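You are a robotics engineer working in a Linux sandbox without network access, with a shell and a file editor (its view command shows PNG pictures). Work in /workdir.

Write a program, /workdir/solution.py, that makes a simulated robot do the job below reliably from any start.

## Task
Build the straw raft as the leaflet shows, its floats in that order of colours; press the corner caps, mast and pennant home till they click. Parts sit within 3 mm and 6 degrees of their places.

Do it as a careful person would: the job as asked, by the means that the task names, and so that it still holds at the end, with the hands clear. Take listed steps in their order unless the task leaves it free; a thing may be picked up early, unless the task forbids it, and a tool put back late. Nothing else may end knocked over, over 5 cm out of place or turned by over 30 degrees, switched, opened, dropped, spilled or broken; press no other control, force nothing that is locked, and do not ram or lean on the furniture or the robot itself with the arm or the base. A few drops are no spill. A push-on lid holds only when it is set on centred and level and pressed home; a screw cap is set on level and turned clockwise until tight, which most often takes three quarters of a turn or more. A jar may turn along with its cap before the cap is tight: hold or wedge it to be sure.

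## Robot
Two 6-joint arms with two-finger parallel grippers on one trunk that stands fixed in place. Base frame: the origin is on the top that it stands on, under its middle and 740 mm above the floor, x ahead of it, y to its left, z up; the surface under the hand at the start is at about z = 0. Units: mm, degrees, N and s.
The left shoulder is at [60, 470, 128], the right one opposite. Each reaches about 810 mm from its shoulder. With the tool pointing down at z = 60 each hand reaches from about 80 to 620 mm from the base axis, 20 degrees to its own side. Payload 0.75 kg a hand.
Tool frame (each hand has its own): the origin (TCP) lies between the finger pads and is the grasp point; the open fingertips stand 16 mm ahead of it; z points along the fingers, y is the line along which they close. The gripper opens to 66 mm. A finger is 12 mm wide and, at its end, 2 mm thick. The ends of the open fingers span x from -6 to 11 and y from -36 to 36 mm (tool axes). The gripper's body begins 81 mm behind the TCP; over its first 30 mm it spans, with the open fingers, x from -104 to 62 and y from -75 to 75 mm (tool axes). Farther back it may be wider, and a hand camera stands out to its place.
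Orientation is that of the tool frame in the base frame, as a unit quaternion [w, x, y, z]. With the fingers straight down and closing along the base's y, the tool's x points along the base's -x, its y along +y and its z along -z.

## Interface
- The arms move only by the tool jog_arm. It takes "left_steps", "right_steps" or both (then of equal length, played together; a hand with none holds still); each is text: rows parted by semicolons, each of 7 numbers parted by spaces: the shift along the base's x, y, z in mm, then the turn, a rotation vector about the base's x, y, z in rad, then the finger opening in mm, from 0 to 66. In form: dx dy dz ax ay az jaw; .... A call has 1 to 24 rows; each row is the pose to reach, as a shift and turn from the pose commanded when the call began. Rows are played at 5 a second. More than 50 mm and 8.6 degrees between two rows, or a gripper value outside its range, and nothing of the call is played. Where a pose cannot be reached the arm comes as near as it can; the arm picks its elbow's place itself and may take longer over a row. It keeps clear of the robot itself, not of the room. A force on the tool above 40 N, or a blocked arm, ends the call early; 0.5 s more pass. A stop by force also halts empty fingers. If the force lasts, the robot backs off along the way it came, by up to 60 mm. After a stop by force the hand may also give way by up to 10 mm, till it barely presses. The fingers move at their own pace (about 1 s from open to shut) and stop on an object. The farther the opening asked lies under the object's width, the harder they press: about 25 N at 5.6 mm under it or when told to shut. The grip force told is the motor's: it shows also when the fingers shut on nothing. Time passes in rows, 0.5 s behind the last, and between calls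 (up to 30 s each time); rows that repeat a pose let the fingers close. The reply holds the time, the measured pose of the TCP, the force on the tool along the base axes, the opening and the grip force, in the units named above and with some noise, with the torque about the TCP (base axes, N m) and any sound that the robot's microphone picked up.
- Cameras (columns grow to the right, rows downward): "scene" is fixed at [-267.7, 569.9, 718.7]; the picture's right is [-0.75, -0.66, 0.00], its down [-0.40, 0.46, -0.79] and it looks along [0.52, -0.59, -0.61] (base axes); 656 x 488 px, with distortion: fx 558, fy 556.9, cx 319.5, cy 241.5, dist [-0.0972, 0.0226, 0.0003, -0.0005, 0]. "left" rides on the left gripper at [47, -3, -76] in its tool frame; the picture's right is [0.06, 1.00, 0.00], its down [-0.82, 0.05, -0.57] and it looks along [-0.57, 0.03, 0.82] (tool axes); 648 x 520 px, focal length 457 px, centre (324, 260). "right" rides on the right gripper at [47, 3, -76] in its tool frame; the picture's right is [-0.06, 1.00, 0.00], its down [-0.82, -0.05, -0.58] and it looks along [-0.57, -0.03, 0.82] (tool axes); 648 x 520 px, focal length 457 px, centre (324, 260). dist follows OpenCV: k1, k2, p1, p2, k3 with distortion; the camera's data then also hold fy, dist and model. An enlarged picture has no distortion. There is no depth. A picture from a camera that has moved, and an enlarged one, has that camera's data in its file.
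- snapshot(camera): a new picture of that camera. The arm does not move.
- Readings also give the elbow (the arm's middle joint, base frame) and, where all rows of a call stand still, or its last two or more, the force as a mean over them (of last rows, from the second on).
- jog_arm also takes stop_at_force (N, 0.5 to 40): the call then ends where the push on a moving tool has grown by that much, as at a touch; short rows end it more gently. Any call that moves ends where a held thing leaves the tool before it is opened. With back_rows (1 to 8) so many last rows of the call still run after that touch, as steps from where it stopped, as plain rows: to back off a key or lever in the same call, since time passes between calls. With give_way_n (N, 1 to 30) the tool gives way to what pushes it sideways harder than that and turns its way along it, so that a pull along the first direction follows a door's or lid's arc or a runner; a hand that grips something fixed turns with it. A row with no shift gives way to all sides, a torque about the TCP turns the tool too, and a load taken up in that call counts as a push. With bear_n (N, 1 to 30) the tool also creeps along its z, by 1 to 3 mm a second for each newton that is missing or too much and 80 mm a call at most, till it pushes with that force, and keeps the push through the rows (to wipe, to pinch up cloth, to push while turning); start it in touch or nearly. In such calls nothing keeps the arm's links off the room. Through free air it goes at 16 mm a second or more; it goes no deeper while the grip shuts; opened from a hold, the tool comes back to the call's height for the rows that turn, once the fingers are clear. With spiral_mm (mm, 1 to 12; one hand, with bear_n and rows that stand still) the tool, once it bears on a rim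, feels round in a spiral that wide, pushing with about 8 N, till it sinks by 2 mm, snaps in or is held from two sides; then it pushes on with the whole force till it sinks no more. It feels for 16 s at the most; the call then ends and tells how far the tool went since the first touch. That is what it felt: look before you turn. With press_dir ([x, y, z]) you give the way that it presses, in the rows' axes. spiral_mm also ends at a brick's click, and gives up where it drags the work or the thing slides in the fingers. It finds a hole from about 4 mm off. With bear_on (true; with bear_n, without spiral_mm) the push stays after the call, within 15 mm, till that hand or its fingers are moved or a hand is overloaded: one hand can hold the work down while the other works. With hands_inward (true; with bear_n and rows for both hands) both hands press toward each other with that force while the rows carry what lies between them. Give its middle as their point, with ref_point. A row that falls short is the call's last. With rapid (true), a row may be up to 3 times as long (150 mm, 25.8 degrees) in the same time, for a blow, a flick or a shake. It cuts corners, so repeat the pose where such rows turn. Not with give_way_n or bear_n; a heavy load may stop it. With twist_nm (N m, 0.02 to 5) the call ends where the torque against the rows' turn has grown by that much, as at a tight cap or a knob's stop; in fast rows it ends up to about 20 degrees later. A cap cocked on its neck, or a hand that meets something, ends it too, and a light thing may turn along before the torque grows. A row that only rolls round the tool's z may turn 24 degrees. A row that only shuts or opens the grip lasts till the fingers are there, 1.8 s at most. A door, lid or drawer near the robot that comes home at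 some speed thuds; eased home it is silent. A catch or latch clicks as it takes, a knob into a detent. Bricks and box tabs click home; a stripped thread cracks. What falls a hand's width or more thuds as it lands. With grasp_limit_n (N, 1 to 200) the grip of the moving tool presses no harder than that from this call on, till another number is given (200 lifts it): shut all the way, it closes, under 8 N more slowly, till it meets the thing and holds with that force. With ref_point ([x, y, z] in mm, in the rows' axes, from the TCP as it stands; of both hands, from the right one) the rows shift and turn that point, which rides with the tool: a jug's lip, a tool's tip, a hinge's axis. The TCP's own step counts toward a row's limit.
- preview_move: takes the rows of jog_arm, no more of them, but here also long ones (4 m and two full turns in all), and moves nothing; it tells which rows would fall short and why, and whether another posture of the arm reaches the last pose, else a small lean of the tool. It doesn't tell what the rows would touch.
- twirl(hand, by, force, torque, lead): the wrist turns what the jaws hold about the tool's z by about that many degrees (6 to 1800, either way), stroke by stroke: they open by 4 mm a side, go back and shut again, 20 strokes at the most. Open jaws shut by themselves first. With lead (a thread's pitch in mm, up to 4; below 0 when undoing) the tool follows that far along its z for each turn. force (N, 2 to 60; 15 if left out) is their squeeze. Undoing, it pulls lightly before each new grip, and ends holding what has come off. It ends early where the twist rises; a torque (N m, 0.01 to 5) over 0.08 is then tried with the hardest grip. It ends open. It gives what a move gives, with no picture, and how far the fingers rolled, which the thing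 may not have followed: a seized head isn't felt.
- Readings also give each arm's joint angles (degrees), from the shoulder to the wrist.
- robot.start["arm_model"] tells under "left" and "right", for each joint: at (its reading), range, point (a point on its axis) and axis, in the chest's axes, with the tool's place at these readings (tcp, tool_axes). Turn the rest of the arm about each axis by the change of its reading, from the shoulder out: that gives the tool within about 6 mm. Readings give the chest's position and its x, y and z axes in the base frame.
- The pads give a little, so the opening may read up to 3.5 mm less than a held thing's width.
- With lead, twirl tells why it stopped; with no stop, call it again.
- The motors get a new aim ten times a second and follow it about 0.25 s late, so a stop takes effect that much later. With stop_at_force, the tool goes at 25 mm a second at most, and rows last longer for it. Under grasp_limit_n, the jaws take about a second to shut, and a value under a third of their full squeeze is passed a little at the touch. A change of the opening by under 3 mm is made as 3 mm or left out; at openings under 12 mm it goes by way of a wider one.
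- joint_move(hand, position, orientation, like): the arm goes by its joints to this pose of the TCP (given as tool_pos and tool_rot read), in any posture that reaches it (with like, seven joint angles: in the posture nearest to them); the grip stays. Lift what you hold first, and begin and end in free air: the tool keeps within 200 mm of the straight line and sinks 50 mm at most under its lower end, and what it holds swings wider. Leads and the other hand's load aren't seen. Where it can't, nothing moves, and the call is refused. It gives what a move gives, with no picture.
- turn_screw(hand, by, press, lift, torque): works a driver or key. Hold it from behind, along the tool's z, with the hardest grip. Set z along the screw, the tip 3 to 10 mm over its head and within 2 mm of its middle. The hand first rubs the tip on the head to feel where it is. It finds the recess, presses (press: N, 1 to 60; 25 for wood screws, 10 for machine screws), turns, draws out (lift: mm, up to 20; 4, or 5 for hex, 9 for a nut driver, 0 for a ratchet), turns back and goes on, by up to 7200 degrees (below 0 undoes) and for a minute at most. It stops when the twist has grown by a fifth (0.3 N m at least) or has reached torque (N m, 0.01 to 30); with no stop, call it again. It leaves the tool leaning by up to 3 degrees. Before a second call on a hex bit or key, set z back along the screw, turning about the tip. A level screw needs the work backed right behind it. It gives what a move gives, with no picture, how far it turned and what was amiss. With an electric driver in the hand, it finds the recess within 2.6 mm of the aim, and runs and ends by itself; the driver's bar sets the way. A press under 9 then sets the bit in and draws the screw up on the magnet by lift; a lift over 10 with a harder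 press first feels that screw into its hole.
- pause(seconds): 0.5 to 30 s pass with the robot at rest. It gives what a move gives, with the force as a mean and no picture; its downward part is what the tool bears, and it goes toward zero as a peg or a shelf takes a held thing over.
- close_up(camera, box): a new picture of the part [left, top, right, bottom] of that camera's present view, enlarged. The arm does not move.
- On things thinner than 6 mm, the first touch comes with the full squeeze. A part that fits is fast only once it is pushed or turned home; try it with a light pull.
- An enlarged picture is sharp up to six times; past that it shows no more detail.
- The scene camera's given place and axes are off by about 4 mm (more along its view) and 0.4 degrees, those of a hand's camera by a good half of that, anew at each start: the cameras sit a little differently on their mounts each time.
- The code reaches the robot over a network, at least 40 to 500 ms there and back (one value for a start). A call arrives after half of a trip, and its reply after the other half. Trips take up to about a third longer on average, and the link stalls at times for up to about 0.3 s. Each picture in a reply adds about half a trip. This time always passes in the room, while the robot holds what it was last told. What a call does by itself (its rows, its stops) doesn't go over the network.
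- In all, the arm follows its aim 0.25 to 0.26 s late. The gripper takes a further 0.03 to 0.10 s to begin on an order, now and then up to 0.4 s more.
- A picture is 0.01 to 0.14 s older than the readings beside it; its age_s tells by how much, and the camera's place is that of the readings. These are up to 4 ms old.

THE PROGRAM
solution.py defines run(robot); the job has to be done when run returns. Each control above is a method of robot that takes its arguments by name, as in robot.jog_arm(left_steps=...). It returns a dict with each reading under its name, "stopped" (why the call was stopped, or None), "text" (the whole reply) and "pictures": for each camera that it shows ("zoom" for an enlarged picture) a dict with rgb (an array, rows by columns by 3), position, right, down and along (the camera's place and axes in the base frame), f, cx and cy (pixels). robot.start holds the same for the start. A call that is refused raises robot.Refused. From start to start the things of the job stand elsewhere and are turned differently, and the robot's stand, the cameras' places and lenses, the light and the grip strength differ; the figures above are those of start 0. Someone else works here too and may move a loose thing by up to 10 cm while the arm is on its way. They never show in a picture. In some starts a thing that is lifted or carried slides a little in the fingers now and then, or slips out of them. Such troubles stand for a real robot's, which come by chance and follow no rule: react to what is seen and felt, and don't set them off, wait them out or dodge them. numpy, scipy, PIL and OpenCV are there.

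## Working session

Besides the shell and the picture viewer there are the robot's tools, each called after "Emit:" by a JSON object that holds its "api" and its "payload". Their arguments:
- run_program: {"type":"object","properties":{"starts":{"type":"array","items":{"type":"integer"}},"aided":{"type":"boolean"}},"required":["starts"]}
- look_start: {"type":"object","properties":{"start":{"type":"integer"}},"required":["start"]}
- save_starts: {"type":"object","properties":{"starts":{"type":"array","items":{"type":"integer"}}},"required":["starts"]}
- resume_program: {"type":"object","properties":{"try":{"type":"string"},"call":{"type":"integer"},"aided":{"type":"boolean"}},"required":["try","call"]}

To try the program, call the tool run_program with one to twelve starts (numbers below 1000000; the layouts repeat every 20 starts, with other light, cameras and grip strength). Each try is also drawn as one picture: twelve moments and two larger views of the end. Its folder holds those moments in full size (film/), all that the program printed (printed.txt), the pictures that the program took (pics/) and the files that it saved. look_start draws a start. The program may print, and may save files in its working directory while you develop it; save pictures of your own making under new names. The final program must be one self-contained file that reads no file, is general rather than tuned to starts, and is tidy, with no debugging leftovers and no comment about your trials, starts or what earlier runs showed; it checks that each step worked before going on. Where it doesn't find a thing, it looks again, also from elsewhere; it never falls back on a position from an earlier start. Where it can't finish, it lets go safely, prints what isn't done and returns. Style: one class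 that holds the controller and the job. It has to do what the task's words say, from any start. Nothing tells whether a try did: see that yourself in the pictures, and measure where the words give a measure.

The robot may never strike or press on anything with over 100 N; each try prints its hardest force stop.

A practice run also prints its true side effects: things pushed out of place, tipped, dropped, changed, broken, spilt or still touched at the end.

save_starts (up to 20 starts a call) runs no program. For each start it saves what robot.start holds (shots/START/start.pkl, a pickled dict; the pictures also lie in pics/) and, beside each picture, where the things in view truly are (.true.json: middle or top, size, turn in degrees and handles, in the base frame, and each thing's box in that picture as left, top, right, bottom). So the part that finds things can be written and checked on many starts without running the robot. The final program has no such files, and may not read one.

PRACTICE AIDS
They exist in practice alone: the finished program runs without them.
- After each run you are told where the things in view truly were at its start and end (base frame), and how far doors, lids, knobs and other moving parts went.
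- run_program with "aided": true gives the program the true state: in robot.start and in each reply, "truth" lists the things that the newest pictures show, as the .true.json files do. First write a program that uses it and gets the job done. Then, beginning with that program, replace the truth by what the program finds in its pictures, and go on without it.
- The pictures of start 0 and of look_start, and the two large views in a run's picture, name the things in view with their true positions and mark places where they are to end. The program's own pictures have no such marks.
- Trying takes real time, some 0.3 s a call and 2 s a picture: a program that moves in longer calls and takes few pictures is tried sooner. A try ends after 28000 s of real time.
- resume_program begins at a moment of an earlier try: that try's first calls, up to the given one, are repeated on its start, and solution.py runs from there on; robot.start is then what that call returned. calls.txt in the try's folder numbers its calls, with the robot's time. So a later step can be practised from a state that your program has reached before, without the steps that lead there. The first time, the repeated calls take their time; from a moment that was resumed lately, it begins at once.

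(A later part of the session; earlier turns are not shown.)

```bash
cd /workdir && sed -n 400,820p src/e_job.py
```

```text
                spread = np.array([25, 20, 20, 20, 25, 30]) * (0.3 + attempt / 120)
                corners.insert(1, self.dice.normal((up[-1] + down[-1]) / 2 - (0, 0.6 * spread[1], 0, 0, 0, 0), spread))
            if all(free(a, b) for a, b in zip(corners, corners[1:])):
                return up[1:] + corners[len(up) == 1:] + down[::-1][len(down) == 1:]
        return None

    def travel(self, arm, tool, floor=0):
        """Takes the tool to that pose, first clearing the other arm away if it has to."""
        goal = self.posture(arm, tool)
        if not np.isfinite(strain(goal)):
            raise RuntimeError(f"the {arm.name} arm does not reach the place")
        path = self.route(arm, goal, floor)
        if path is None:
            self.park(self.other(arm))
            path = self.route(arm, goal, floor)
        if path is None:
            raise RuntimeError(f"the {arm.name} arm has no free way")
        self.follow(arm, path)

    def follow(self, arm, path):
        arm.jaw = arm.jaw if arm.held else OPEN
        self.play(arm, path, rest=2)

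    def park(self, arm, floor=0):
        side = np.sign(SHOULDERS[arm.name][1])
        for place in ((230, 400 * side, 250), (300, 330 * side, 260)):
            path = self.route(arm, self.posture(arm, at(*place) @ about(2, -20 * side) @ about(1, 175)), floor)
            if path:
                return self.follow(arm, path)
        raise RuntimeError(f"the {arm.name} arm cannot get out of the way")

    def station(self, arm, point, marks, distances, turns=range(-60, 61, 20), floor=0, keep_off=(), but=()):
        """Takes a hand's camera to where it sees these sets of marks best, aimed at the point and clear of the other
        arm's coming postures. False if there is no such place."""
        other, mount = self.other(arm), arm.camera.pose
        towards = heading(point - arm.base.pose[:3, 3])
        aim = mount[:3, 3] + np.outer(distances, mount[:3, :3] @ unit((0, -0.16, 1)))
        tools = np.array([at(*point) @ about(2, towards + turn) @ about(1, 180 - lean) @ at(*-spot)
                          for turn, lean, spot in product(turns, (-12, 3, 18, 33, 48), aim)] + [self.where(arm.tool)])
        postures, top = self.posture(arm, tools), np.maximum(widened(self.heights(), 14), floor)
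        usable = np.isfinite(strain(postures)) & (headroom(top, carry(tools, self.hand_points(arm))) > 16)
        others = np.vstack([self.arm_points(other, q) for q in (other.q, *keep_off)])
        hiders = self.hiders(np.eye(4), but, [other])
        own = [(part, inv(mount) @ T, True) for part, T in self.fingers(arm, OPEN)]
        worth = np.zeros(len(tools))
        for n in np.flatnonzero(usable):
            if self.gap(arm, postures[n], others) > 40:
                back = inv(tools[n] @ mount)
                in_way = own + [(part, back @ T, black) for part, T, black in hiders]
                seen = [carry(back, points) for points in marks]
                shares = [np.mean(in_picture(WIDE, points, 15) & ~hidden(in_way, points)) for points in seen]
                near = carry(back, point)
                steep = 0.6 - 0.4 * unit(point - inv(back)[:3, 3])[2]
                worth[n] = np.prod(shares) * steep / np.linalg.norm(near) ** 0.7 / (1 + 0.04 * strain(postures[n]))
        if worth[-1] > 0.85 * worth.max() and len(turns) > 3 and arm.jaw == OPEN:
            return True
        for n in np.argsort(-worth[:-1])[:4]:
            path = worth[n] > 0 and self.route(arm, postures[n], floor)
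            if path:
                self.follow(arm, path)
                return True
        return False

    def survey(self, arm, spot, distance=390, turns=(-25, 0, 25)):
        """A picture from high above a spot on the table, or None."""
        marks = [carry(at(*spot[:2], 10), np.vstack([spokes(12) * 60, spokes(20) * 130]))]
        everything = self.things
        for last_try in (False, True):
            if self.station(arm, np.r_[spot[:2], 10], marks, (distance, distance + 50), turns, TALLEST, but=everything):
                return self.look(arm)
            if not last_try:
                self.park(self.other(arm), TALLEST)
        return None

    # ------------------------------------------------------------ choosing grips

    def margins(self, thing):
        """Maps of the room without that thing, with ever smaller margins, for the fingers and for the hand's body."""
        top = self.heights(thing)
        return [(widened(top, finger), widened(top, body) + body) for finger, body in ((6, 14), (2, 8), (0, 4))]

    def grip_costs(self, arm, T, kind, grips, opening, rise, maps=None):
        """The cost of each grip (columns) on each twin (rows) of a thing at T: it has to be within reach there,
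        lifted by the rise and backed off, and, if maps are given, clear of everything with the jaws that far open."""
        tools = T @ kind.twins[:, None] @ grips
        lean = np.degrees(np.arccos(np.clip(-tools[..., 2, 2], -1, 1)))
        cost = (lean / 35) ** 2 + (tools[..., 2, 1] / 0.15) ** 2 + np.where(lean > 75, np.inf, 0)
        poses = (tools, at(0, 0, rise) @ tools, tools @ at(0, 0, -BACK_OFF))
        postures = np.array([self.posture(arm, poses) for poses in poses])
        cost = cost + strain(postures).mean(0) + np.where(np.ptp(postures, axis=0).max(-1) > 70, np.inf, 0)
        cost[cost > 30] = np.inf
        if maps:
            near, far = paired(FINGER_POINTS, opening), paired(FINGER_POINTS[::3], OPEN) - UP * BACK_OFF
            fingers = np.vstack([near, near[::2] - UP * 18, near[::2] - UP * 36, far])
            body = np.vstack([paired(ROOT_POINTS, opening), PALM_POINTS, paired(ROOT_POINTS, OPEN) - UP * BACK_OFF,
                              PALM_POINTS - UP * BACK_OFF])
            reached = np.isfinite(cost)
            fingers, body = carry(tools[reached], fingers), carry(tools[reached], body)
            clear = [(headroom(fine, fingers) > 0.3) & (headroom(rough, body) > 0) for fine, rough in maps]
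            cost[reached] += np.select(clear, (0, 1.5, 14), np.inf)
        return cost

    def taking_costs(self, thing, T, maps=None):
        """For each arm, the cost of each of the kind's grips and twins on a thing that lies at T."""
        kind = thing.kind
        return [self.grip_costs(arm, T, kind, kind.grips, kind.width + 12, 40, maps) + kind.costs for arm in self.arms]

    def seating_costs(self, arm, thing, seat, grips, maps):
        return self.grip_costs(arm, self.seat_pose(seat), thing.kind, grips, thing.kind.width + 8,
                               seat.entry + HOVER + 8, maps)

    def resting_places(self, thing):
        """Poses at which a thing could be put down on level ground, with room round it."""
        kind, top, places = thing.kind, self.heights(thing), []
        for margin in (26, 12):
            high, low = widened(top, margin), -widened(-top, 8)
            for _ in range(1500):
                T = (at(self.dice.uniform(120, 430), self.dice.uniform(-230, 230), 0)
                     @ about(2, self.dice.uniform(0, 360)) @ kind.rests[self.dice.choice(kind.lays)])
                spots = cells(carry(T, kind.probes))
                level = high[spots].max()
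                if level < BOARD_TOP + 1 and level - low[spots].min() < 1:
                    places.append(at(0, 0, level) @ T)
            if len(places) > 60:
                break
        return places[:250]

    def plan(self, thing, seat):
        """The arm and the grip (a tool pose in the thing's frame) for the next move of a thing,
        and where to put it down if it cannot go to its seat in one."""
        kind, maps, holder = thing.kind, self.margins(thing), self.holder(thing)
        if holder:
            grips, takes = inv(thing.pose)[None], [np.full((1, 1), 0 if arm is holder else np.inf) for arm in self.arms]
        else:
            grips, takes = kind.grips, self.taking_costs(thing, self.where(thing), maps)
        take = np.array([cost.min(0) for cost in takes])
        give = np.array([self.seating_costs(arm, thing, seat, grips, maps).min(0) for arm in self.arms])
        best, via = take + give, None
        if best.min() > REGRIP + 3:
            last = [self.seating_costs(arm, thing, seat, kind.grips, maps).min(0) for arm in self.arms]

            def by_way_of(place, maps=None):
                again = np.array([cost.min(0) for cost in self.taking_costs(thing, place, maps)]) + last
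                down = [self.grip_costs(arm, place, kind, grips, kind.width + 8, 40, maps).min(0) for arm in self.arms]
                return take + down + min(again.min(), 60) + REGRIP

            for place in sorted(self.resting_places(thing), key=lambda place: by_way_of(place).min())[:8]:
                cost = by_way_of(place, maps)
                if cost.min() < best.min():
                    best, via = cost, place
        if not np.isfinite(best.min()):
            raise RuntimeError(f"no grip takes the {thing.name} to its place")
        side, number = np.unravel_index(best.argmin(), best.shape)
        return self.arms[side], kind.twins[takes[side][:, number].argmin()] @ grips[number], via

    def choose(self, seats):
        """The loose part for the first of these seats, such that all of them are served best."""
        seats = [seat for seat in seats if seat.name == seats[0].name]
        things = [thing for thing in self.parts if thing.name == seats[0].name and not thing.seat]
        if len(things) == 1:
            return things[0]
        costs = np.zeros((len(seats), len(things)))
        for n, thing in enumerate(things):
            maps = self.margins(thing)
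            take = np.array([cost.min(0) for cost in self.taking_costs(thing, self.where(thing), maps)])
            for m, seat in enumerate(seats):
                give = [self.seating_costs(arm, thing, seat, thing.kind.grips, None).min(0) for arm in self.arms]
                costs[m, n] = min((take + give).min(), min(take.min(), 40) + REGRIP + 6)
        return things[linear_sum_assignment(costs)[1][0]]

    # ------------------------------------------------------------ handling

    def carriers(self, seat):
        return [thing for thing in self.things if thing.name == seat.on and (thing.seat or thing is self.frame)]

    def seat_pose(self, seat):
        poses = np.array([self.where(thing) for thing in self.carriers(seat)])
        up = unit(poses[:, :3, 2].mean(0))
        left = unit(np.cross(up, self.where(self.frame)[:3, 0]))
        return pose(np.c_[np.cross(left, up), left, up], carry(poses, [seat.point]).mean((0, 1))) @ about(2, seat.turn)

    def misfit(self, thing, seat):
        """How far a thing is from a seat: the shift in the seat's axes, and the angle."""
        off = inv(self.seat_pose(seat)) @ self.where(thing)
        twins = thing.kind.twins
        turn = np.linalg.norm([unstep(off @ twin)[3:] for twin in twins], axis=1).min()
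        return off[:3, 3], angle(off[:3, 2], UP) if len(twins) > 2 else np.degrees(turn)

    def pick(self, arm, thing, grip):
        kind = thing.kind
        for _ in range(3):
            planned = self.where(thing)
            self.clear_for(arm, planned @ grip)
            self.travel(arm, planned @ grip @ at(0, 0, -BACK_OFF))
            if not self.track(self.look(arm), thing, (doubt_of(0.8, 0.8), doubt_of(4, 6))):
                thing.known = False
                raise RuntimeError(f"the {thing.name} is no longer where it was")
            if np.abs(carry(self.where(thing), kind.probes) - carry(planned, kind.probes)).max() < 10:
                break
        goal, arm.jaw = self.where(thing) @ grip, kind.width + 12
        left, miss = self.ease(arm, goal, -goal[:3, 2], 0, PAD_POINTS, 0.8, stride=5)
        if left < 3.5 and miss < 2.5:
            self.set_jaw(arm, 0, 4, grasp_limit_n=kind.squeeze)
        if not -4.5 < arm.width - kind.width < 2.5:
            self.let_go(arm, kind.width + 12)
            self.loosen(thing, doubt_of(3, 4))
            raise RuntimeError(f"the {thing.name} was not gripped")
        arm.held = thing
        self.attach(thing, arm.tool)
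        self.loosen(thing, doubt_of(0.4, 1))
        thing.pose[1, 3] -= carry(thing.pose, carry(grip, PAD))[1]
        self.shift(arm, UP * 40)

    def clear_for(self, arm, tool):
        """Parks the other arm if it is near that pose of the tool."""
        other = self.other(arm)
        if self.gap(arm, self.posture(arm, tool), self.arm_points(other, other.q)) < 40:
            self.park(other)

    def let_go(self, arm, opening):
        """Opens the fingers a little and draws the hand back along them."""
        if arm.held:
            self.attach(arm.held, None)
            arm.held = None
        self.set_jaw(arm, opening)
        self.shift(arm, -BACK_OFF * self.where(arm.tool)[:3, 2], spacing=20)
        self.set_jaw(arm, OPEN, 3)

    def slips(self, thing):
        """Ever greater doubts of how a held thing may have slid between the pads."""
        spin = doubt_of(0, (0, 0, 2 * (len(thing.kind.twins) < 3 and thing.kind.size < 100)))
        return [doubt_at(doubt_of((mm, 0.15, mm), (0.4, degrees, 0.4)), at(*-PAD) @ thing.pose) + spin * mm
                for mm, degrees in ((1, 2), (4, 7), (10, 18))]

    def sight(self, arm, thing, seat, doubts):
        """One hand's picture of a part and of the raft that it goes on. True if it shows the part."""
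        view, carriers = self.look(arm), self.carriers(seat)
        seen = self.track(view, self.frame, (doubt_of((0.6, 0.6, 0.1), (0.05, 0.05, 0.3)), doubt_of((6, 6, 1), (1, 1, 4))))
        if seen is False and not self.holder(thing) is arm:
            self.loosen(self.frame, doubt_of((40, 40, 0.1), (0.05, 0.05, 10)))
            self.find_frame(view)
        for carrier in carriers:
            if carrier is not self.frame:
                self.track(view, carrier, (doubt_of(0.2, 0.15), doubt_of(1.5, 2)))
        return self.track(view, thing, doubts)

    def watch(self, arm, thing, seat, goal, turns=range(-60, 61, 20)):
        """Takes the other hand to where it sees the part in this one, and the seat."""
        place = self.seat_pose(seat)
        part = carry(self.where(thing), thing.kind.probes[:50])
        target = np.vstack([carry(self.where(t), t.kind.cloud) for t in self.carriers(seat)])
        target = target[np.argsort(cdist(target, carry(place, thing.kind.probes)).min(1))[:150:3]]
        raft = carry(self.where(self.frame), self.frame.kind.probes[:40])
        coming = [self.posture(arm, goal), self.posture(arm, goal @ at(0, 0, -BACK_OFF))]
        return self.station(self.other(arm), (part.mean(0) + target.mean(0)) / 2, [part, target, raft],
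                            (190, 240, 300, 370), turns, keep_off=coming, but=[thing, self.frame, *self.carriers(seat)])

    def insert(self, arm, thing, seat):
        """Brings a held part over its seat, lines it up by the cameras and lowers it in."""
        kind, watcher = thing.kind, self.other(arm)
        costs = self.seating_costs(arm, thing, seat, inv(thing.pose)[None], self.margins(thing))
        twin = kind.twins[costs.argmin()]

        def goal():
            return self.seat_pose(seat) @ twin @ inv(thing.pose)

        def ease(short, within, stride=3.0):
            return self.ease(arm, goal(), self.seat_pose(seat)[:3, 2], short, carry(thing.pose, kind.mates), within, stride)

        self.clear_for(arm, goal())
        self.travel(arm, at(0, 0, seat.entry + HOVER) @ goal())
        watched = self.watch(arm, thing, seat, goal())
        seen = watched and self.sight(watcher, thing, seat, self.slips(thing))
        if not (self.sight(arm, thing, seat, (TINY,) if seen else self.slips(thing)) or seen):
            raise RuntimeError(f"the {thing.name} does not show in the {arm.name} hand")
        ease(seat.entry + 4, 0.8)
        if watched:
            self.sight(watcher, thing, seat, [doubt / 4 for doubt in self.slips(thing)])
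        ease(seat.entry + 4, 0.45)
        left = ease(max(seat.entry - 6, 0), 1.5)[0]
        if left < 2:
            left = ease(0, 1.5, stride=4)[0]
        else:
            left += max(seat.entry - 6, 0)
        if seat.click and left < seat.entry - 2:
            self.press(arm)
        elif left > 3.5:
            self.shift(arm, UP * (seat.entry + HOVER - left))
            raise RuntimeError(f"the {thing.name} caught {left:.0f} mm above its seat")
        self.let_go(arm, kind.width + 8)
        self.inspect(thing, seat, [watcher, arm] if watched else [arm])

    def press(self, arm):
        """Pushes straight down with all the force that a click may need, then eases off."""
        reply = self.jog(arm, np.zeros((12, 6)), bear_n=28, press_dir=[0, 0, -1])
        self.jog(arm, np.zeros((8, 6)), bear_n=1, press_dir=[0, 0, -1])
        return "click" in reply["text"]

    def inspect(self, thing, seat, arms):
        """Looks at a part that was let go, and counts it as fitted if it is in its seat."""
        doubts, seen = (doubt_of(1.2, 1.5), doubt_of(5, 8)), False
        for arm in arms:
            seen = self.sight(arm, thing, seat, (TINY,) if seen else doubts) or seen
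        if not seen:
            thing.known = False
            raise RuntimeError(f"the {thing.name} is not where it was let go")
        off, turn = self.misfit(thing, seat)
        if np.linalg.norm(off) > 2.4 or turn > 4.5:
            raise RuntimeError(f"the {thing.name} sits {np.linalg.norm(off):.1f} mm and {turn:.0f} degrees off")
        thing.seat = seat
        self.attach(thing, self.frame)

    def set_down(self, arm, thing, place):
        kind = thing.kind
        costs = self.grip_costs(arm, place, kind, inv(thing.pose)[None], kind.width + 8, 40, self.margins(thing))
        place = place @ kind.twins[costs.argmin()]
        self.clear_for(arm, place @ inv(thing.pose))
        self.travel(arm, at(0, 0, 25) @ place @ inv(thing.pose))
        self.track(self.look(arm), thing, self.slips(thing))
        self.ease(arm, place @ inv(thing.pose), UP, 0.5, PAD_POINTS, 3, stride=4)
        self.let_go(arm, kind.width + 8)
        thing.known = bool(self.track(self.look(arm), thing, (doubt_of(1.5, 2), doubt_of(5, 8))))

    # ------------------------------------------------------------ the job

    def calibrate(self):
        """Measures each camera against its fingers, and each arm against the frame."""
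        for arm in self.arms:
            view = self.view_of(arm, self.robot.start["pictures"][arm.name])
            kind = kind_of([(joined(*[moved(T, part) for part, T in self.fingers(arm, arm.width)]), "black")])
            fit = fit_edges(view, kind, inv(arm.camera.pose), self.doubt_between(arm.camera, arm.tool), ())
            if fit and fit.match > 0.5:
                self.absorb(arm.camera, arm.tool, fit.pose, fit.info * 0.3)
        for arm in self.arms:
            self.park(self.other(arm), TALLEST)
            side = np.sign(SHOULDERS[arm.name][1])
            for spot in ((330, 50), (250, -100), (250, 150), (400, -50), (400, 150)):
                view = self.survey(arm, self.frame.pose[:2, 3] if self.frame.known else spot,
                                   turns=(self.dice.uniform(10, 35) * side,))
                if view and self.find_frame(view):
                    break
            else:
                raise RuntimeError("the frame was not found")
            self.loosen(arm.chain, np.eye(6) * 0.3 ** 2)
            if not self.board.known:
                self.put(self.board, self.frame.pose, doubt_of((15, 15, 0.05), (0.02, 0.02, 3)))
                self.put(self.leaflet, self.frame.pose @ at(160, 0, -BOARD_TOP), doubt_of((12, 20, 1), (0.1, 1, 2.5)))
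            self.scan(view)
            for turn, distance in ((-30, 330), (55, 300)):
                view = self.survey(arm, self.frame.pose[:2, 3], distance, (turn * side,))
                if view:
                    self.track(view, self.frame) or self.find_frame(view)
                    self.scan(view)

    def search(self, wanted):
        """Looks round till these parts are known: first where they were last, then all over, and again."""
        last = [self.where(thing)[:2, 3] for thing in wanted if not thing.known and thing.pose[:3, 3].any()]
        around = [carry(self.board.pose, (*spot, 0))[:2] for spot in SEARCH_SPOTS]
        for number, spot in enumerate(last * 2 + around * 2):
            if all(thing.known for thing in wanted):
                return
            arm = self.arms[int(spot[1] < self.dice.uniform(-40, 40))]
            arm = self.other(arm) if arm.held else arm
            spread = 15 if number < len(last + around) else 60
            view = self.survey(arm, spot, turns=self.dice.uniform(-spread, spread) + np.array([-20, 0, 20]))
            if view:
                self.scan(view)
        if not all(thing.known for thing in wanted):
            raise RuntimeError("not found: " + ", ".join(thing.name for thing in wanted if not thing.known))

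    def advance(self, seats):
        """One move of a part towards the first of these seats."""
        seat = seats[0]
        thing = next((arm.held for arm in self.arms if arm.held), None)
        if thing is None:
            self.search([thing for thing in self.parts if thing.name == seat.name])
            thing = self.choose(seats)
        arm, grip, via = self.plan(thing, seat)
        if not arm.held:
            self.pick(arm, thing, grip)
        if via is None:
            self.insert(arm, thing, seat)
        else:
            self.set_down(arm, thing, via)

    def vacant(self, seats):
        return [seat for seat in seats if not any(thing.seat is seat for thing in self.parts)]

    def build(self):
        self.calibrate()
        self.search(self.parts)
        for seats in STEPS:
            for _ in range(2 * len(seats) + 7):
                if self.vacant(seats):
                    try:
                        self.advance(self.vacant(seats))
                    except RuntimeError as trouble:
                        print(f"Trying again: {trouble}.")
            if self.vacant(seats):
                raise RuntimeError(f"the {self.vacant(seats)[0].name} would not go in")

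    def run(self):
        try:
            self.build()
        except RuntimeError as trouble:
            print(f"Stopped: {trouble}.")
        for arm in self.arms:
            try:
                self.park(arm)
            except RuntimeError as trouble:
                print(f"Not cleared away: {trouble}.")
        missing = [seat.name for seats in STEPS for seat in self.vacant(seats)]
        print("Not done: " + ", ".join(missing) + "." if missing else "The raft is built.")


def run(robot):
    RaftBuilder(robot).run()
```

```bash
cd /workdir && cat dev/lib.py dev/t23.py dev/lay.py; ls runs/005_start22 shots/0 shots/0/pics
```

```text
import glob,pickle,json,sys,time,os
t0=time.time()
for f in sorted(glob.glob('/workdir/src/*.py')): exec(compile(open(f).read(),f[9:],'exec'))
np.set_printoptions(precision=2,suppress=True,linewidth=200)
def draw(view,fit,im=None,sc=1,col=None):
    if im is None: im=cv2.resize(np.clip(view.rgb[:,:,::-1],0,255).astype(np.uint8),None,fx=sc,fy=sc,interpolation=cv2.INTER_CUBIC)
    if fit is None: return im
    sam=fit.samples
    for p,i,s in zip(project(view,carry(fit.pose,sam.place)),sam.inner,fit.share):
        c=col or ((0,0,255) if s<0.1 else (255,255,0) if i else (0,255,0))
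        cv2.circle(im,(int((p[0]+.5)*sc*16-8),int((p[1]+.5)*sc*16-8)),10,c,-1,cv2.LINE_AA,4)
    return im
def grid(ims,cols,out='dev/o.png',sc=1):
    ims=[cv2.resize(i,None,fx=sc,fy=sc,interpolation=cv2.INTER_AREA) if sc!=1 else i for i in ims]
    while len(ims)%cols: ims.append(ims[0]*0)
    cv2.imwrite(out,np.vstack([np.hstack(ims[i:i+cols]) for i in range(0,len(ims),cols)]))
# replay calibration pictures through the estimator
exec(open('dev/lib.py').read())
run_=sys.argv[1]; n=int(run_.split('start')[1])%20
C=pickle.load(open(f'runs/{run_}/calib.pkl','rb'))
class Fake:
    start={**C[0]['read'],'pictures':{}}
    class Refused(Exception): pass
b=RaftBuilder(Fake()); b.look_closely=lambda v,p,r:v
truth=[]
for c in('scene','left','right'): truth+=json.load(open(f'shots/{n}/pics/000_{c}.true.json'))['things']
ims=[]; last={}
_fit=fit_edges
def fit_edges(view,kind,*a,**k):
    f=_fit(view,kind,*a,**k); last.setdefault('f',[]).append((kind,f)); return f
_abs=b.absorb
def absorb(o,node,T,info):
    d=unstep(inv(b.between(o,node)[0])@T); f=last['f'][-1][1]; last['s']+=f" {getattr(node,'name','hand')[:4]}:{f.match:.2f}/{np.linalg.norm(d[:3]):.1f}"; draw(last['v'],f,last['im']); _abs(o,node,T,info)
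b.absorb=absorb
seen=set(); sel=[d for h in('left','right') for d in [d for d in C if d['h']==h][:int(sys.argv[2])]]
for i,d in enumerate(sel):
    t=time.time(); b.note(d['read']); arm=b.arms[d['h']=='right']; v=b.view_of(arm,d['pic']); last.update(v=v,im=draw(v,None),s='')
    if arm.name not in seen:
        kind=kind_of([(joined(*[moved(T,p) for p,T in b.fingers(arm,arm.width)]),'black')])
        f=fit_edges(v,kind,inv(arm.camera.pose),b.doubt_between(arm.camera,arm.tool),()); b.absorb(arm.camera,arm.tool,f.pose,f.info*.3); print('mount',unstep(inv(mount_of(arm.name))@arm.camera.pose)*[1,1,1,57,57,57])
        if b.find_frame(v):
            seen.add(arm.name); b.loosen(arm.chain,np.eye(6)*.09)
            if not b.board.known:
                b.put(b.board,b.frame.pose,doubt_of((15,15,.05),(.02,.02,3))); b.put(b.leaflet,b.frame.pose@at(160,0,-BOARD_TOP),doubt_of((12,20,1),(.1,1,2.5)))
    if arm.name in seen: b.scan(v)
    print(i,d['h'],v.wood.round(),'%.1fs'%(time.time()-t),last['s']); ims.append(last['im'][::-1,::-1])
F=inv(b.frame.pose); c0=np.array([{2:(380,100)}.get(n,(380,0))+(8.6,)])[0]
for t in b.things:
    T=F@b.where(t); c=carry(T,t.kind.centre)+c0
    m=min([x for x in truth if x['name'].split()[-1]==t.name.split()[-1]],key=lambda x:np.linalg.norm(x['centre']-c),default=None)
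    print(t.name,t.known,c,'x',T[:3,0],'z',T[:3,2],m and (np.array(m['centre']),m['yaw'],m['tilt']))
for a in b.arms: print(a.offsets,unstep(inv(at(*SHOULDERS[a.name]))@a.base.pose))
grid(ims[:20],4,sc=.75)
import json
for s in range(20):
    th={}
    for c in ('scene','left','right'):
        for t in json.load(open(f'shots/{s}/pics/000_{c}.true.json'))['things']:
            th[(t['name'],tuple(t['centre']))]=t
    out=[]
    fl=[]
    for k in sorted(th):
        t=th[k]; n=t['name'].split()[-1]
        c=[int(x) for x in t['centre']]
        if n=='float': fl.append((c[0],c[1],t['name'][0],t['yaw'])); continue
        out.append(f"{n}{c}".replace(' ','')+(f"y{int(t['yaw'])}" if n not in('ring','mast') and (n!='cap' or t['tilt'] not in (0,180)) else '')+(f"T{t['tilt']}" if t['tilt'] else ''))
    fl.sort()
    print(s,''.join(f[2] for f in fl),fl[0][:2],set(f[3] for f in fl),' '.join(out))
runs/005_start22:
calib.pkl
calls.txt
film
film.png
pics
printed.txt
solution.py

shots/0:
pics
start.pkl

shots/0/pics:
000_left.json
000_left.png
000_left.true.json
000_right.json
000_right.png
000_right.true.json
000_scene.json
000_scene.png
000_scene.true.json
```

View /workdir/start0/pics/000_scene.png

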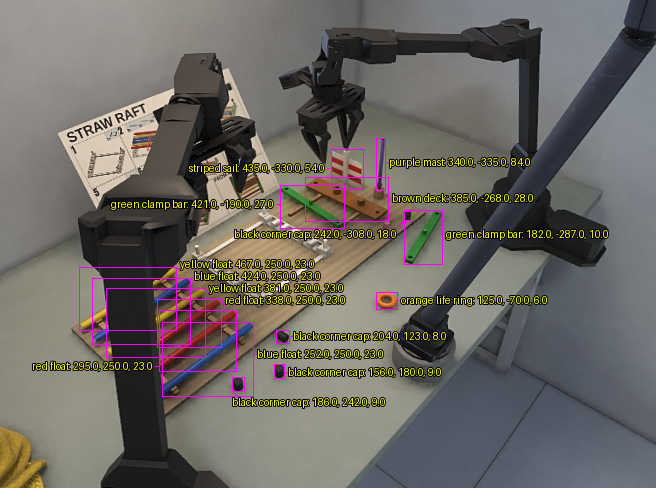

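View /workdir/dev/o.png

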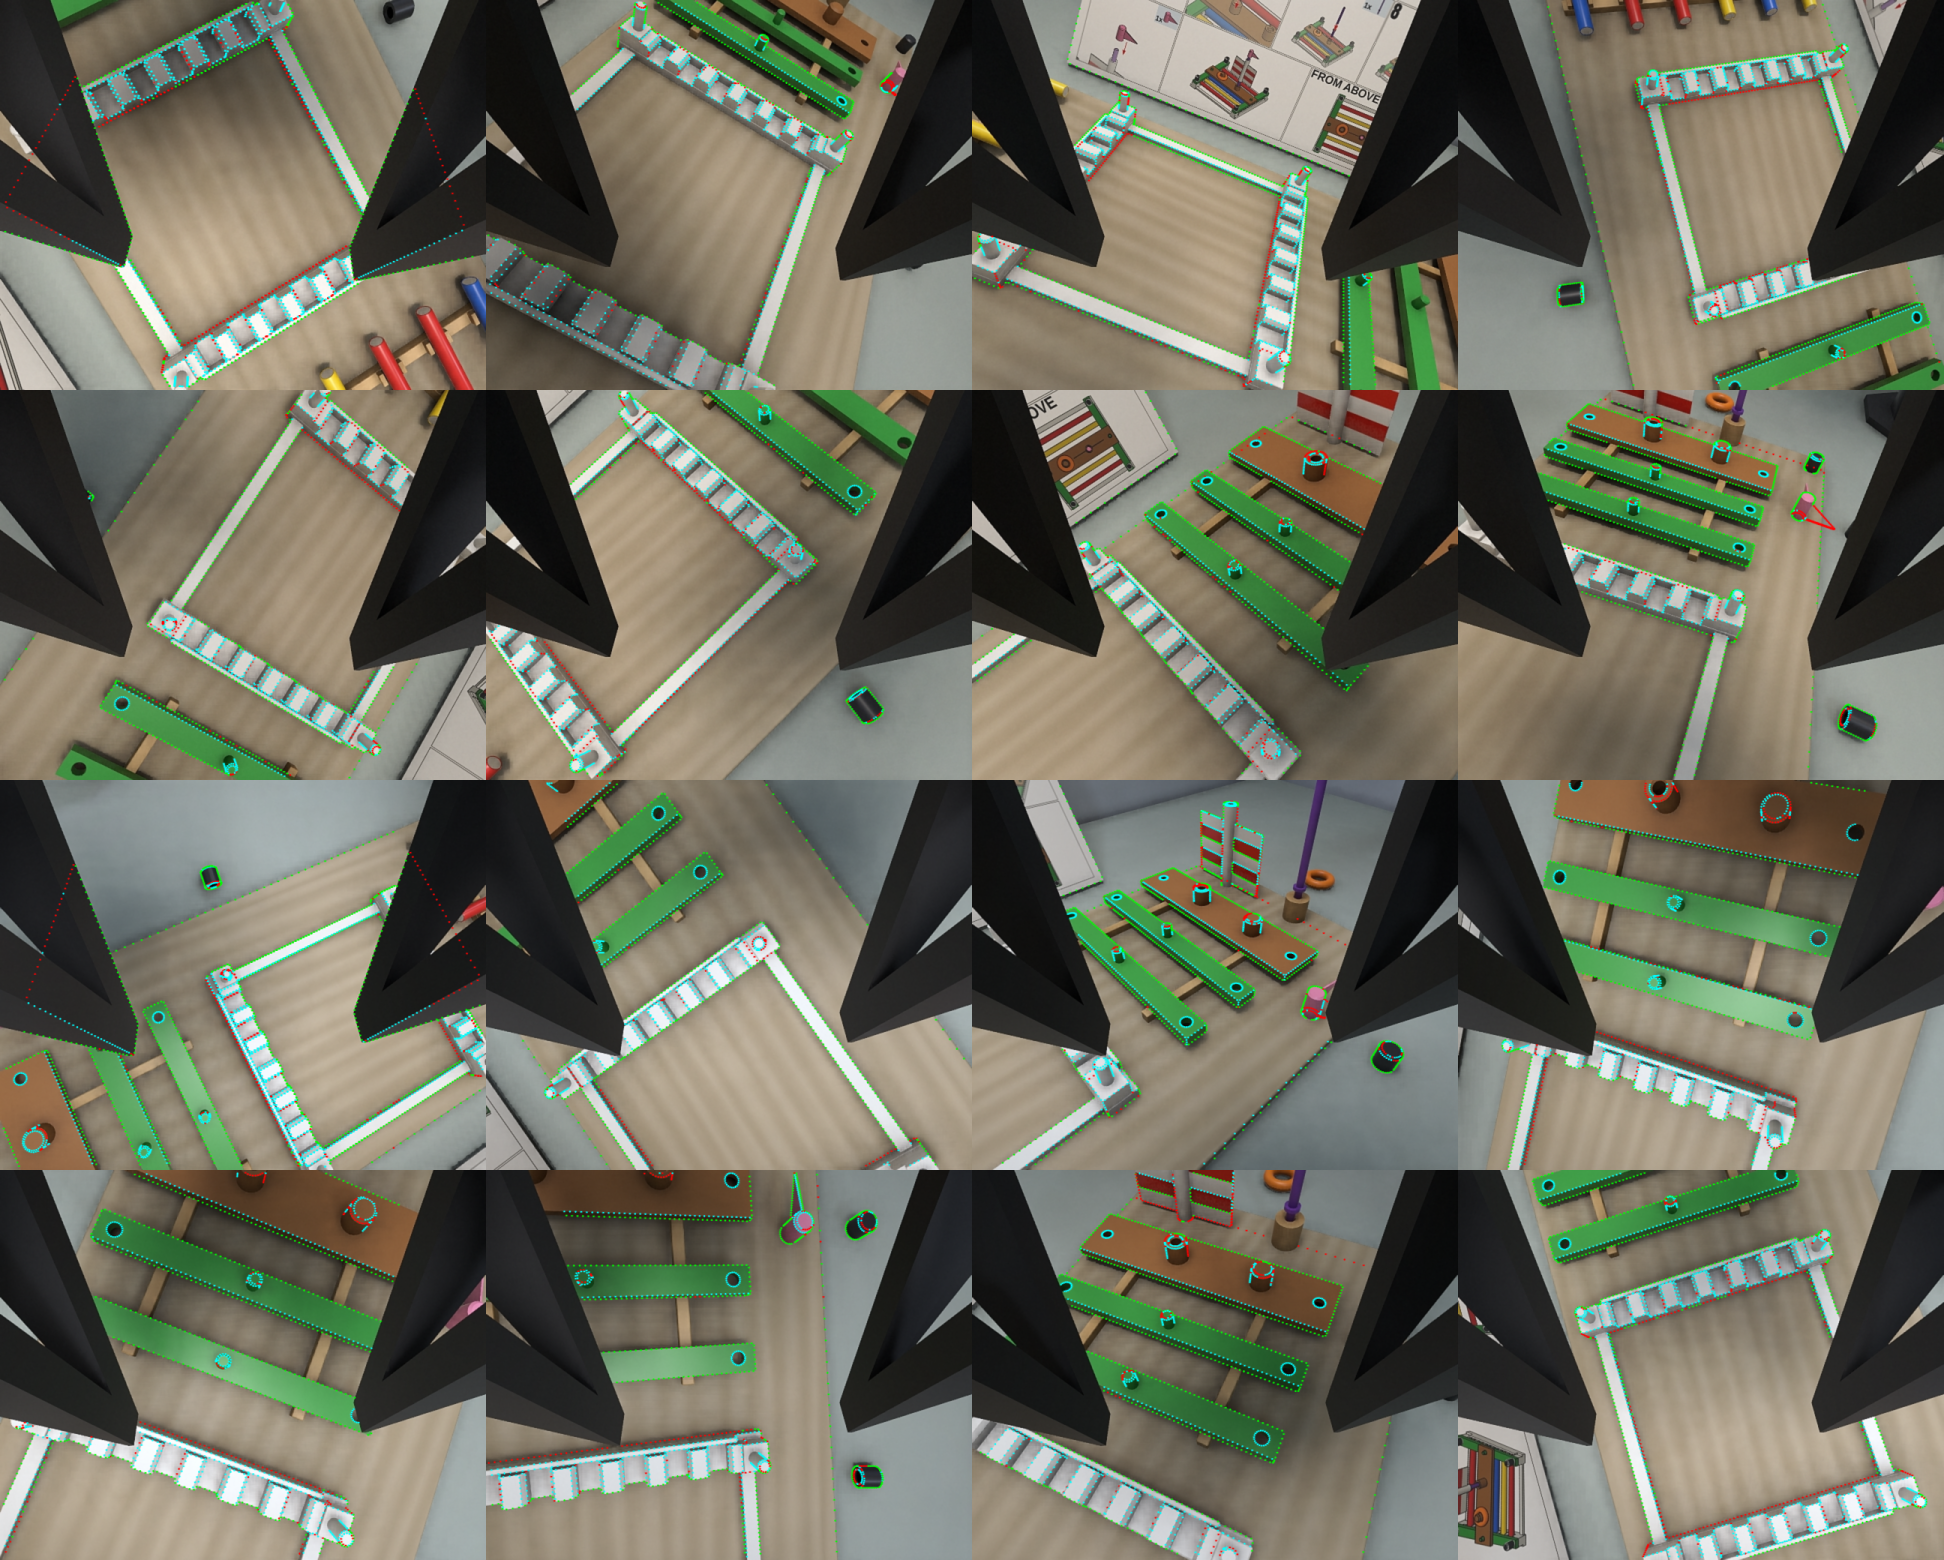

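```bash
cd /workdir && python3 dev/lay.py; python3 -c "
import json;d=json.load(open('shots/0/pics/000_scene.true.json'));print({k:(v if k!='things' else v[:3]) for k,v in d.items()})"; cat solution.py | head -70
```

```text
0 brryby (252, 250) {-90.0} cap[156,180,9] cap[186,242,9] cap[204,123,8]y-88T90 cap[242,-308,18] deck[385,-268,28]y0 bar[182,-287,10]y-166 bar[421,-190,27]y-97 ring[125,-70,6] mast[340,-335,84] sail[435,-330,54]y0
1 brryby (152, 250) {-90.0} cap[97,-225,9] cap[156,-317,18] deck[300,-429,11]y19 bar[125,-172,19]y-92 bar[285,-205,27]y-90 ring[77,133,6] pennant[150,-255,21]y-90 mast[240,-335,84] sail[335,-330,54]y0 frame[280,0,29]y-90
2 brryby (252, 350) {-90.0} cap[190,-148,9] cap[194,352,9]T180 cap[195,44,8]y83T87 cap[242,-231,18] deck[385,-168,28]y0 bar[385,-105,27]y-90 bar[385,-55,27]y-90 ring[372,-328,6] mast[340,-235,84] sail[435,-230,54]y0
3 brryby (252, 250) {-90.0} cap[158,-108,9] cap[184,-32,9] cap[248,-110,18] cap[256,-314,18] deck[385,-268,28]y0 bar[197,-240,10]y-4 bar[311,-412,10]y-98 ring[550,-319,6] mast[340,-335,84] sail[435,-330,54]y0
4 brryby (252, 250) {-90.0} cap[155,166,9] cap[190,12,9] cap[425,-216,18] deck[385,-268,28]y0 bar[364,-418,10]y-73 bar[385,-155,27]y-90 ring[39,-154,6] mast[340,-335,84] sail[435,-330,54]y0 frame[380,0,29]y-90
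5 brryby (152, 250) {-90.0} cap[78,-56,9] cap[104,208,9] cap[110,-60,9] cap[428,-267,9]T180 deck[315,-400,11]y173 bar[285,-205,27]y-90 bar[411,-65,10]y1 ring[65,-165,6] mast[240,-335,84] sail[335,-330,54]y0
6 brryby (152, 250) {-90.0} cap[49,-187,9] cap[110,136,8]y92T90 cap[155,-117,18] cap[412,92,9] deck[285,-268,28]y0 bar[285,-205,27]y-90 bar[285,-155,27]y-90 ring[440,-275,6] mast[240,-335,84] sail[335,-330,54]y0
7 brryby (252, 250) {-90.0} cap[182,194,9] cap[196,-31,9] cap[254,-158,18] cap[349,129,18] deck[385,-268,28]y0 bar[385,-205,27]y-90 bar[385,-155,27]y-90 ring[124,-36,6] mast[340,-335,84] sail[435,-330,54]y0
8 brryby (252, 250) {-90.0} cap[200,193,9] cap[211,-306,9] cap[512,147,9] cap[518,-2,9] deck[386,-417,11]y-8 bar[385,-155,27]y-90 bar[521,-268,20]y96T6 ring[151,-46,6] mast[340,-335,84] sail[435,-330,54]y0
9 brryby (252, 250) {-90.0} cap[148,-147,9] cap[510,-19,8]y97T87 deck[385,-268,28]y0 bar[284,-152,24]y-98T5 bar[311,-428,10]y-125 ring[237,-48,15] pennant[250,-255,21]y-90 mast[340,-335,84] sail[435,-330,54]y0 frame[380,0,29]y-90
10 brryby (252, 250) {-90.0} cap[188,201,9] cap[202,56,9] cap[207,-226,9] cap[505,39,9] deck[199,-316,18]y-1T4 bar[385,-205,27]y-90 bar[385,-155,27]y-90 ring[121,-72,6] mast[340,-335,84] sail[435,-330,54]y0
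11 brryby (252, 350) {-90.0} cap[170,-125,9] cap[212,-53,9] cap[517,193,9] cap[518,294,9] deck[276,-305,11]y-7 bar[385,-55,27]y-90 bar[396,-131,27]y67 ring[97,-187,6] mast[340,-235,84] sail[435,-230,54]y0
12 brryby (252, 250) {-90.0} cap[195,-21,9] cap[214,-338,9] cap[216,19,9] cap[396,-190,18] deck[411,-272,28]y-177 bar[351,-423,10]y97 bar[385,-155,27]y-90 ring[97,-30,6] mast[340,-335,84] sail[435,-330,54]y0
13 brryby (252, 350) {-90.0} cap[152,-158,9] cap[192,339,9] cap[195,18,9] cap[509,6,9] deck[385,-168,28]y0 bar[240,57,19]y172 bar[385,-105,27]y-90 ring[240,-313,6] mast[340,-235,84] sail[435,-230,54]y0
14 brryby (202, 300) {-90.0} cap[104,-128,9] cap[151,-78,9] cap[155,-138,9] cap[177,63,18] deck[411,-374,16]y151T4 bar[335,-155,27]y-90 bar[335,-105,27]y-90 ring[162,-283,10]T18 mast[290,-285,84] sail[385,-280,54]y0
15 brryby (252, 250) {-90.0} cap[201,-279,9] deck[385,-268,28]y0 bar[200,-334,17]y87T4 bar[339,-168,27]y-66T5 ring[135,-141,6] pennant[250,-254,21]y-90 mast[340,-335,84] board[360,0,20]y-90 sail[435,-330,54]y0 frame[380,0,29]y-90
16 brryby (152, 250) {-90.0} cap[59,-135,9] cap[93,4,9] cap[101,-62,9] cap[133,81,18] deck[285,-268,28]y0 bar[60,-198,15]y-86T3 bar[285,-155,27]y-90 ring[152,-160,15] mast[240,-335,84] sail[335,-330,54]y0
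17 brryby (202, 300) {-90.0} cap[141,-107,9] cap[159,91,9] cap[186,-155,18] cap[195,48,18] deck[276,-341,11]y2 bar[335,-155,27]y-90 bar[335,-105,27]y-90 ring[196,-265,15] mast[290,-285,84] sail[385,-280,54]y0
18 brryby (252, 350) {-90.0} cap[154,-166,9] cap[197,59,9] cap[207,150,9] deck[385,-168,28]y0 bar[302,-294,10]y98 bar[367,-53,27]y77 ring[233,-83,15] pennant[250,-154,21]y-90 mast[340,-235,84] sail[435,-230,54]y0
19 brryby (202, 300) {-90.0} cap[149,-19,9] cap[159,279,9] cap[207,-59,18] cap[314,-218,18] deck[136,-257,16]y-101T6 bar[194,-97,21]y-91T5 bar[420,-334,13]y-97T31 ring[391,-358,6] mast[290,-285,84] sail[385,-280,54]y0
{'time_s': 0.0, 'things': [{'name': 'red float', 'centre': [295.0, 250.0, 23.0], 'size': [200.0, 12.0, 12.0], 'yaw': -90.0, 'tilt': 0, 'foot_top_z': [17.0, 29.0], 'box': [159, 310, 236, 371]}, {'name': 'yellow float', 'centre': [381.0, 250.0, 23.0], 'size': [200.0, 12.0, 12.0], 'yaw': -90.0, 'tilt': 0, 'foot_top_z': [17.0, 29.0], 'box': [106, 288, 205, 357]}, {'name': 'blue float', 'centre': [252.0, 250.0, 23.0], 'size': [200.0, 12.0, 12.0], 'yaw': -90.0, 'tilt': 0, 'foot_top_z': [17.0, 29.0], 'box': [162, 322, 253, 396]}]}
import numpy as np, cv2, pickle, json, time
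from scipy.spatial.transform import Rotation as Rot
DOWN=np.diag([-1.,1,-1])
def Rz(d): return Rot.from_euler('z',d,degrees=True).as_matrix()
def Ry(d): return Rot.from_euler('y',d,degrees=True).as_matrix()
def Rx(d): return Rot.from_euler('x',d,degrees=True).as_matrix()
def q2m(q): return Rot.from_quat([q[1],q[2],q[3],q[0]]).as_matrix()
class B:
    def __init__(s,robot):
        s.r=robot; s.last=robot.start; s.n=0
        s.cmd={h:[np.array(robot.start[h+'_tool_pos'],float),q2m(robot.start[h+'_tool_rot']),float(robot.start[h+'_gripper_width'])] for h in('left','right')}
    def pose(s,h): return np.array(s.last[h+'_tool_pos'],float),q2m(s.last[h+'_tool_rot'])
    def go(s,h,p=None,R=None,jaw=None,step=40,hold=0,**kw):
        p0,R0,j0=s.cmd[h]
        p=p0 if p is None else np.array(p,float); R=R0 if R is None else R; jaw=j0 if jaw is None else jaw
        rv=Rot.from_matrix(R@R0.T).as_rotvec(); d=p-p0
        n=max(1,int(np.ceil(max(np.linalg.norm(d)/step,np.degrees(np.linalg.norm(rv))/8))))
        if n+hold>24:
            s.go(h,p0+d/2,Rot.from_rotvec(rv/2).as_matrix()@R0,jaw,step,0,**kw)
            return s.go(h,p,R,jaw,step,hold,**kw)
        rows=[list(d*k/n)+list(rv*k/n)+[jaw] for k in list(range(1,n+1))+[n]*hold]
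        txt='; '.join(' '.join(f'{v:.4f}' for v in r) for r in rows)
        s.last=s.r.jog_arm(**{h+'_steps':txt},**kw)
        s.cmd[h]=[p,R,jaw]
        return s.last
    def save(s,name,obj):
        pickle.dump(obj,open(name+'.pkl','wb'))
    def zoom_at(s,h,P,half):
        c=s.camnow(h); d=np.array(P,float)-c[0]; x=c[1].T@d
        u,v=324+457*x[0]/x[2],260+457*x[1]/x[2]; w=457*half/x[2]; hh=w*520/648
        u=np.clip(u,w,648-w); v=np.clip(v,hh,520-hh)
        return s.r.close_up(camera=h,box=[int(u-w),int(v-hh),int(u+w),int(v+hh)])
    def camnow(s,h):
        p,R=s.pose(h); sg=1 if h=='left' else -1
        M=np.array([[.06*sg,1,0],[-.82,.05*sg,-.57],[-.57,.03*sg,.82]]).T
        return p+R@np.array([47,-3*sg,-76.]),R@M
    def jgo(s,h,q,hold=3,jaw=None):
        p0,R0,j0=s.cmd[h]; q0=ik(h,Tm(R0,p0)); jaw=j0 if jaw is None else jaw
        n=max(1,int(np.ceil(max(np.abs(q-q0).max()/5,np.abs(q-q0)[:3].max()/3.5))))
        Ts=[fk(h,q0+(q-q0)*k/n) for k in list(range(1,n+1))+[n]*hold]
        for i in range(0,len(Ts),18):
            p0,R0,_=s.cmd[h]
            rows=[list(T[:3,3]-p0)+list(Rot.from_matrix(T[:3,:3]@R0.T).as_rotvec())+[jaw] for T in Ts[i:i+18]]
            s.last=s.r.jog_arm(**{h+'_steps':'; '.join(' '.join(f'{v:.5f}' for v in r) for r in rows)})
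            T=Ts[i:i+18][-1]; s.cmd[h]=[T[:3,3],T[:3,:3],jaw]
            if s.last['stopped'] or 'out of reach' in s.last['text']: print(s.last['text'])
        return s.last
    def aim(s,h,tgt,yaw,pitch,dist,roll=0):
        R=Rz(yaw)@Ry(-pitch)@Rx(roll)@DOWN; cam=np.array(tgt)-R@np.array([-.57,0,.82])*dist; p=cam-R@np.array([47,0,-76])
        return p,R,ik(h,Tm(R,p))
def Tm(R=None,p=None):
    T=np.eye(4)
    if R is not None: T[:3,:3]=R
    if p is not None: T[:3,3]=p
    return T
def fk(h,q):
    sg=-1 if h=='left' else 1
    q1,q2,q3,q4,q5,q6=q
    T=Tm(Rz(sg*q1),[60,-sg*470,128])@Tm(Ry(q2))@Tm(Ry(q3-90),[60,0,300])@Tm(Rx(sg*q4),[0,0,0])@Tm(Ry(q5),[300,0,0])@Tm(Rx(sg*q6))@Tm(Ry(90),[200,0,0])
    return T
def ik(h,T):
    sg=-1 if h=='left' else 1
    w=T[:3,3]-200*T[:3,2]-np.array([60,-sg*470,128]); az=np.degrees(np.arctan2(w[1],w[0]))
    r=np.hypot(w[0],w[1]); d=np.linalg.norm(w); a=np.hypot(300,60); b=300
    if d>a+b-3: return None
    A=np.degrees(np.arccos((a*a+d*d-b*b)/(2*a*d))); C=180-np.degrees(np.arccos((a*a+b*b-d*d)/(2*a*b)))
    q2=np.degrees(np.arctan2(r,w[2]))-A-11.31; q3=C+11.31
    M=(Rz(az)@Ry(q2+q3-90)).T@T[:3,:3]@Ry(-90)
    e=Rot.from_matrix(M).as_euler('XYX',degrees=True)
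    return np.array([sg*az,q2,q3,sg*e[0],e[1],sg*e[2]])
```

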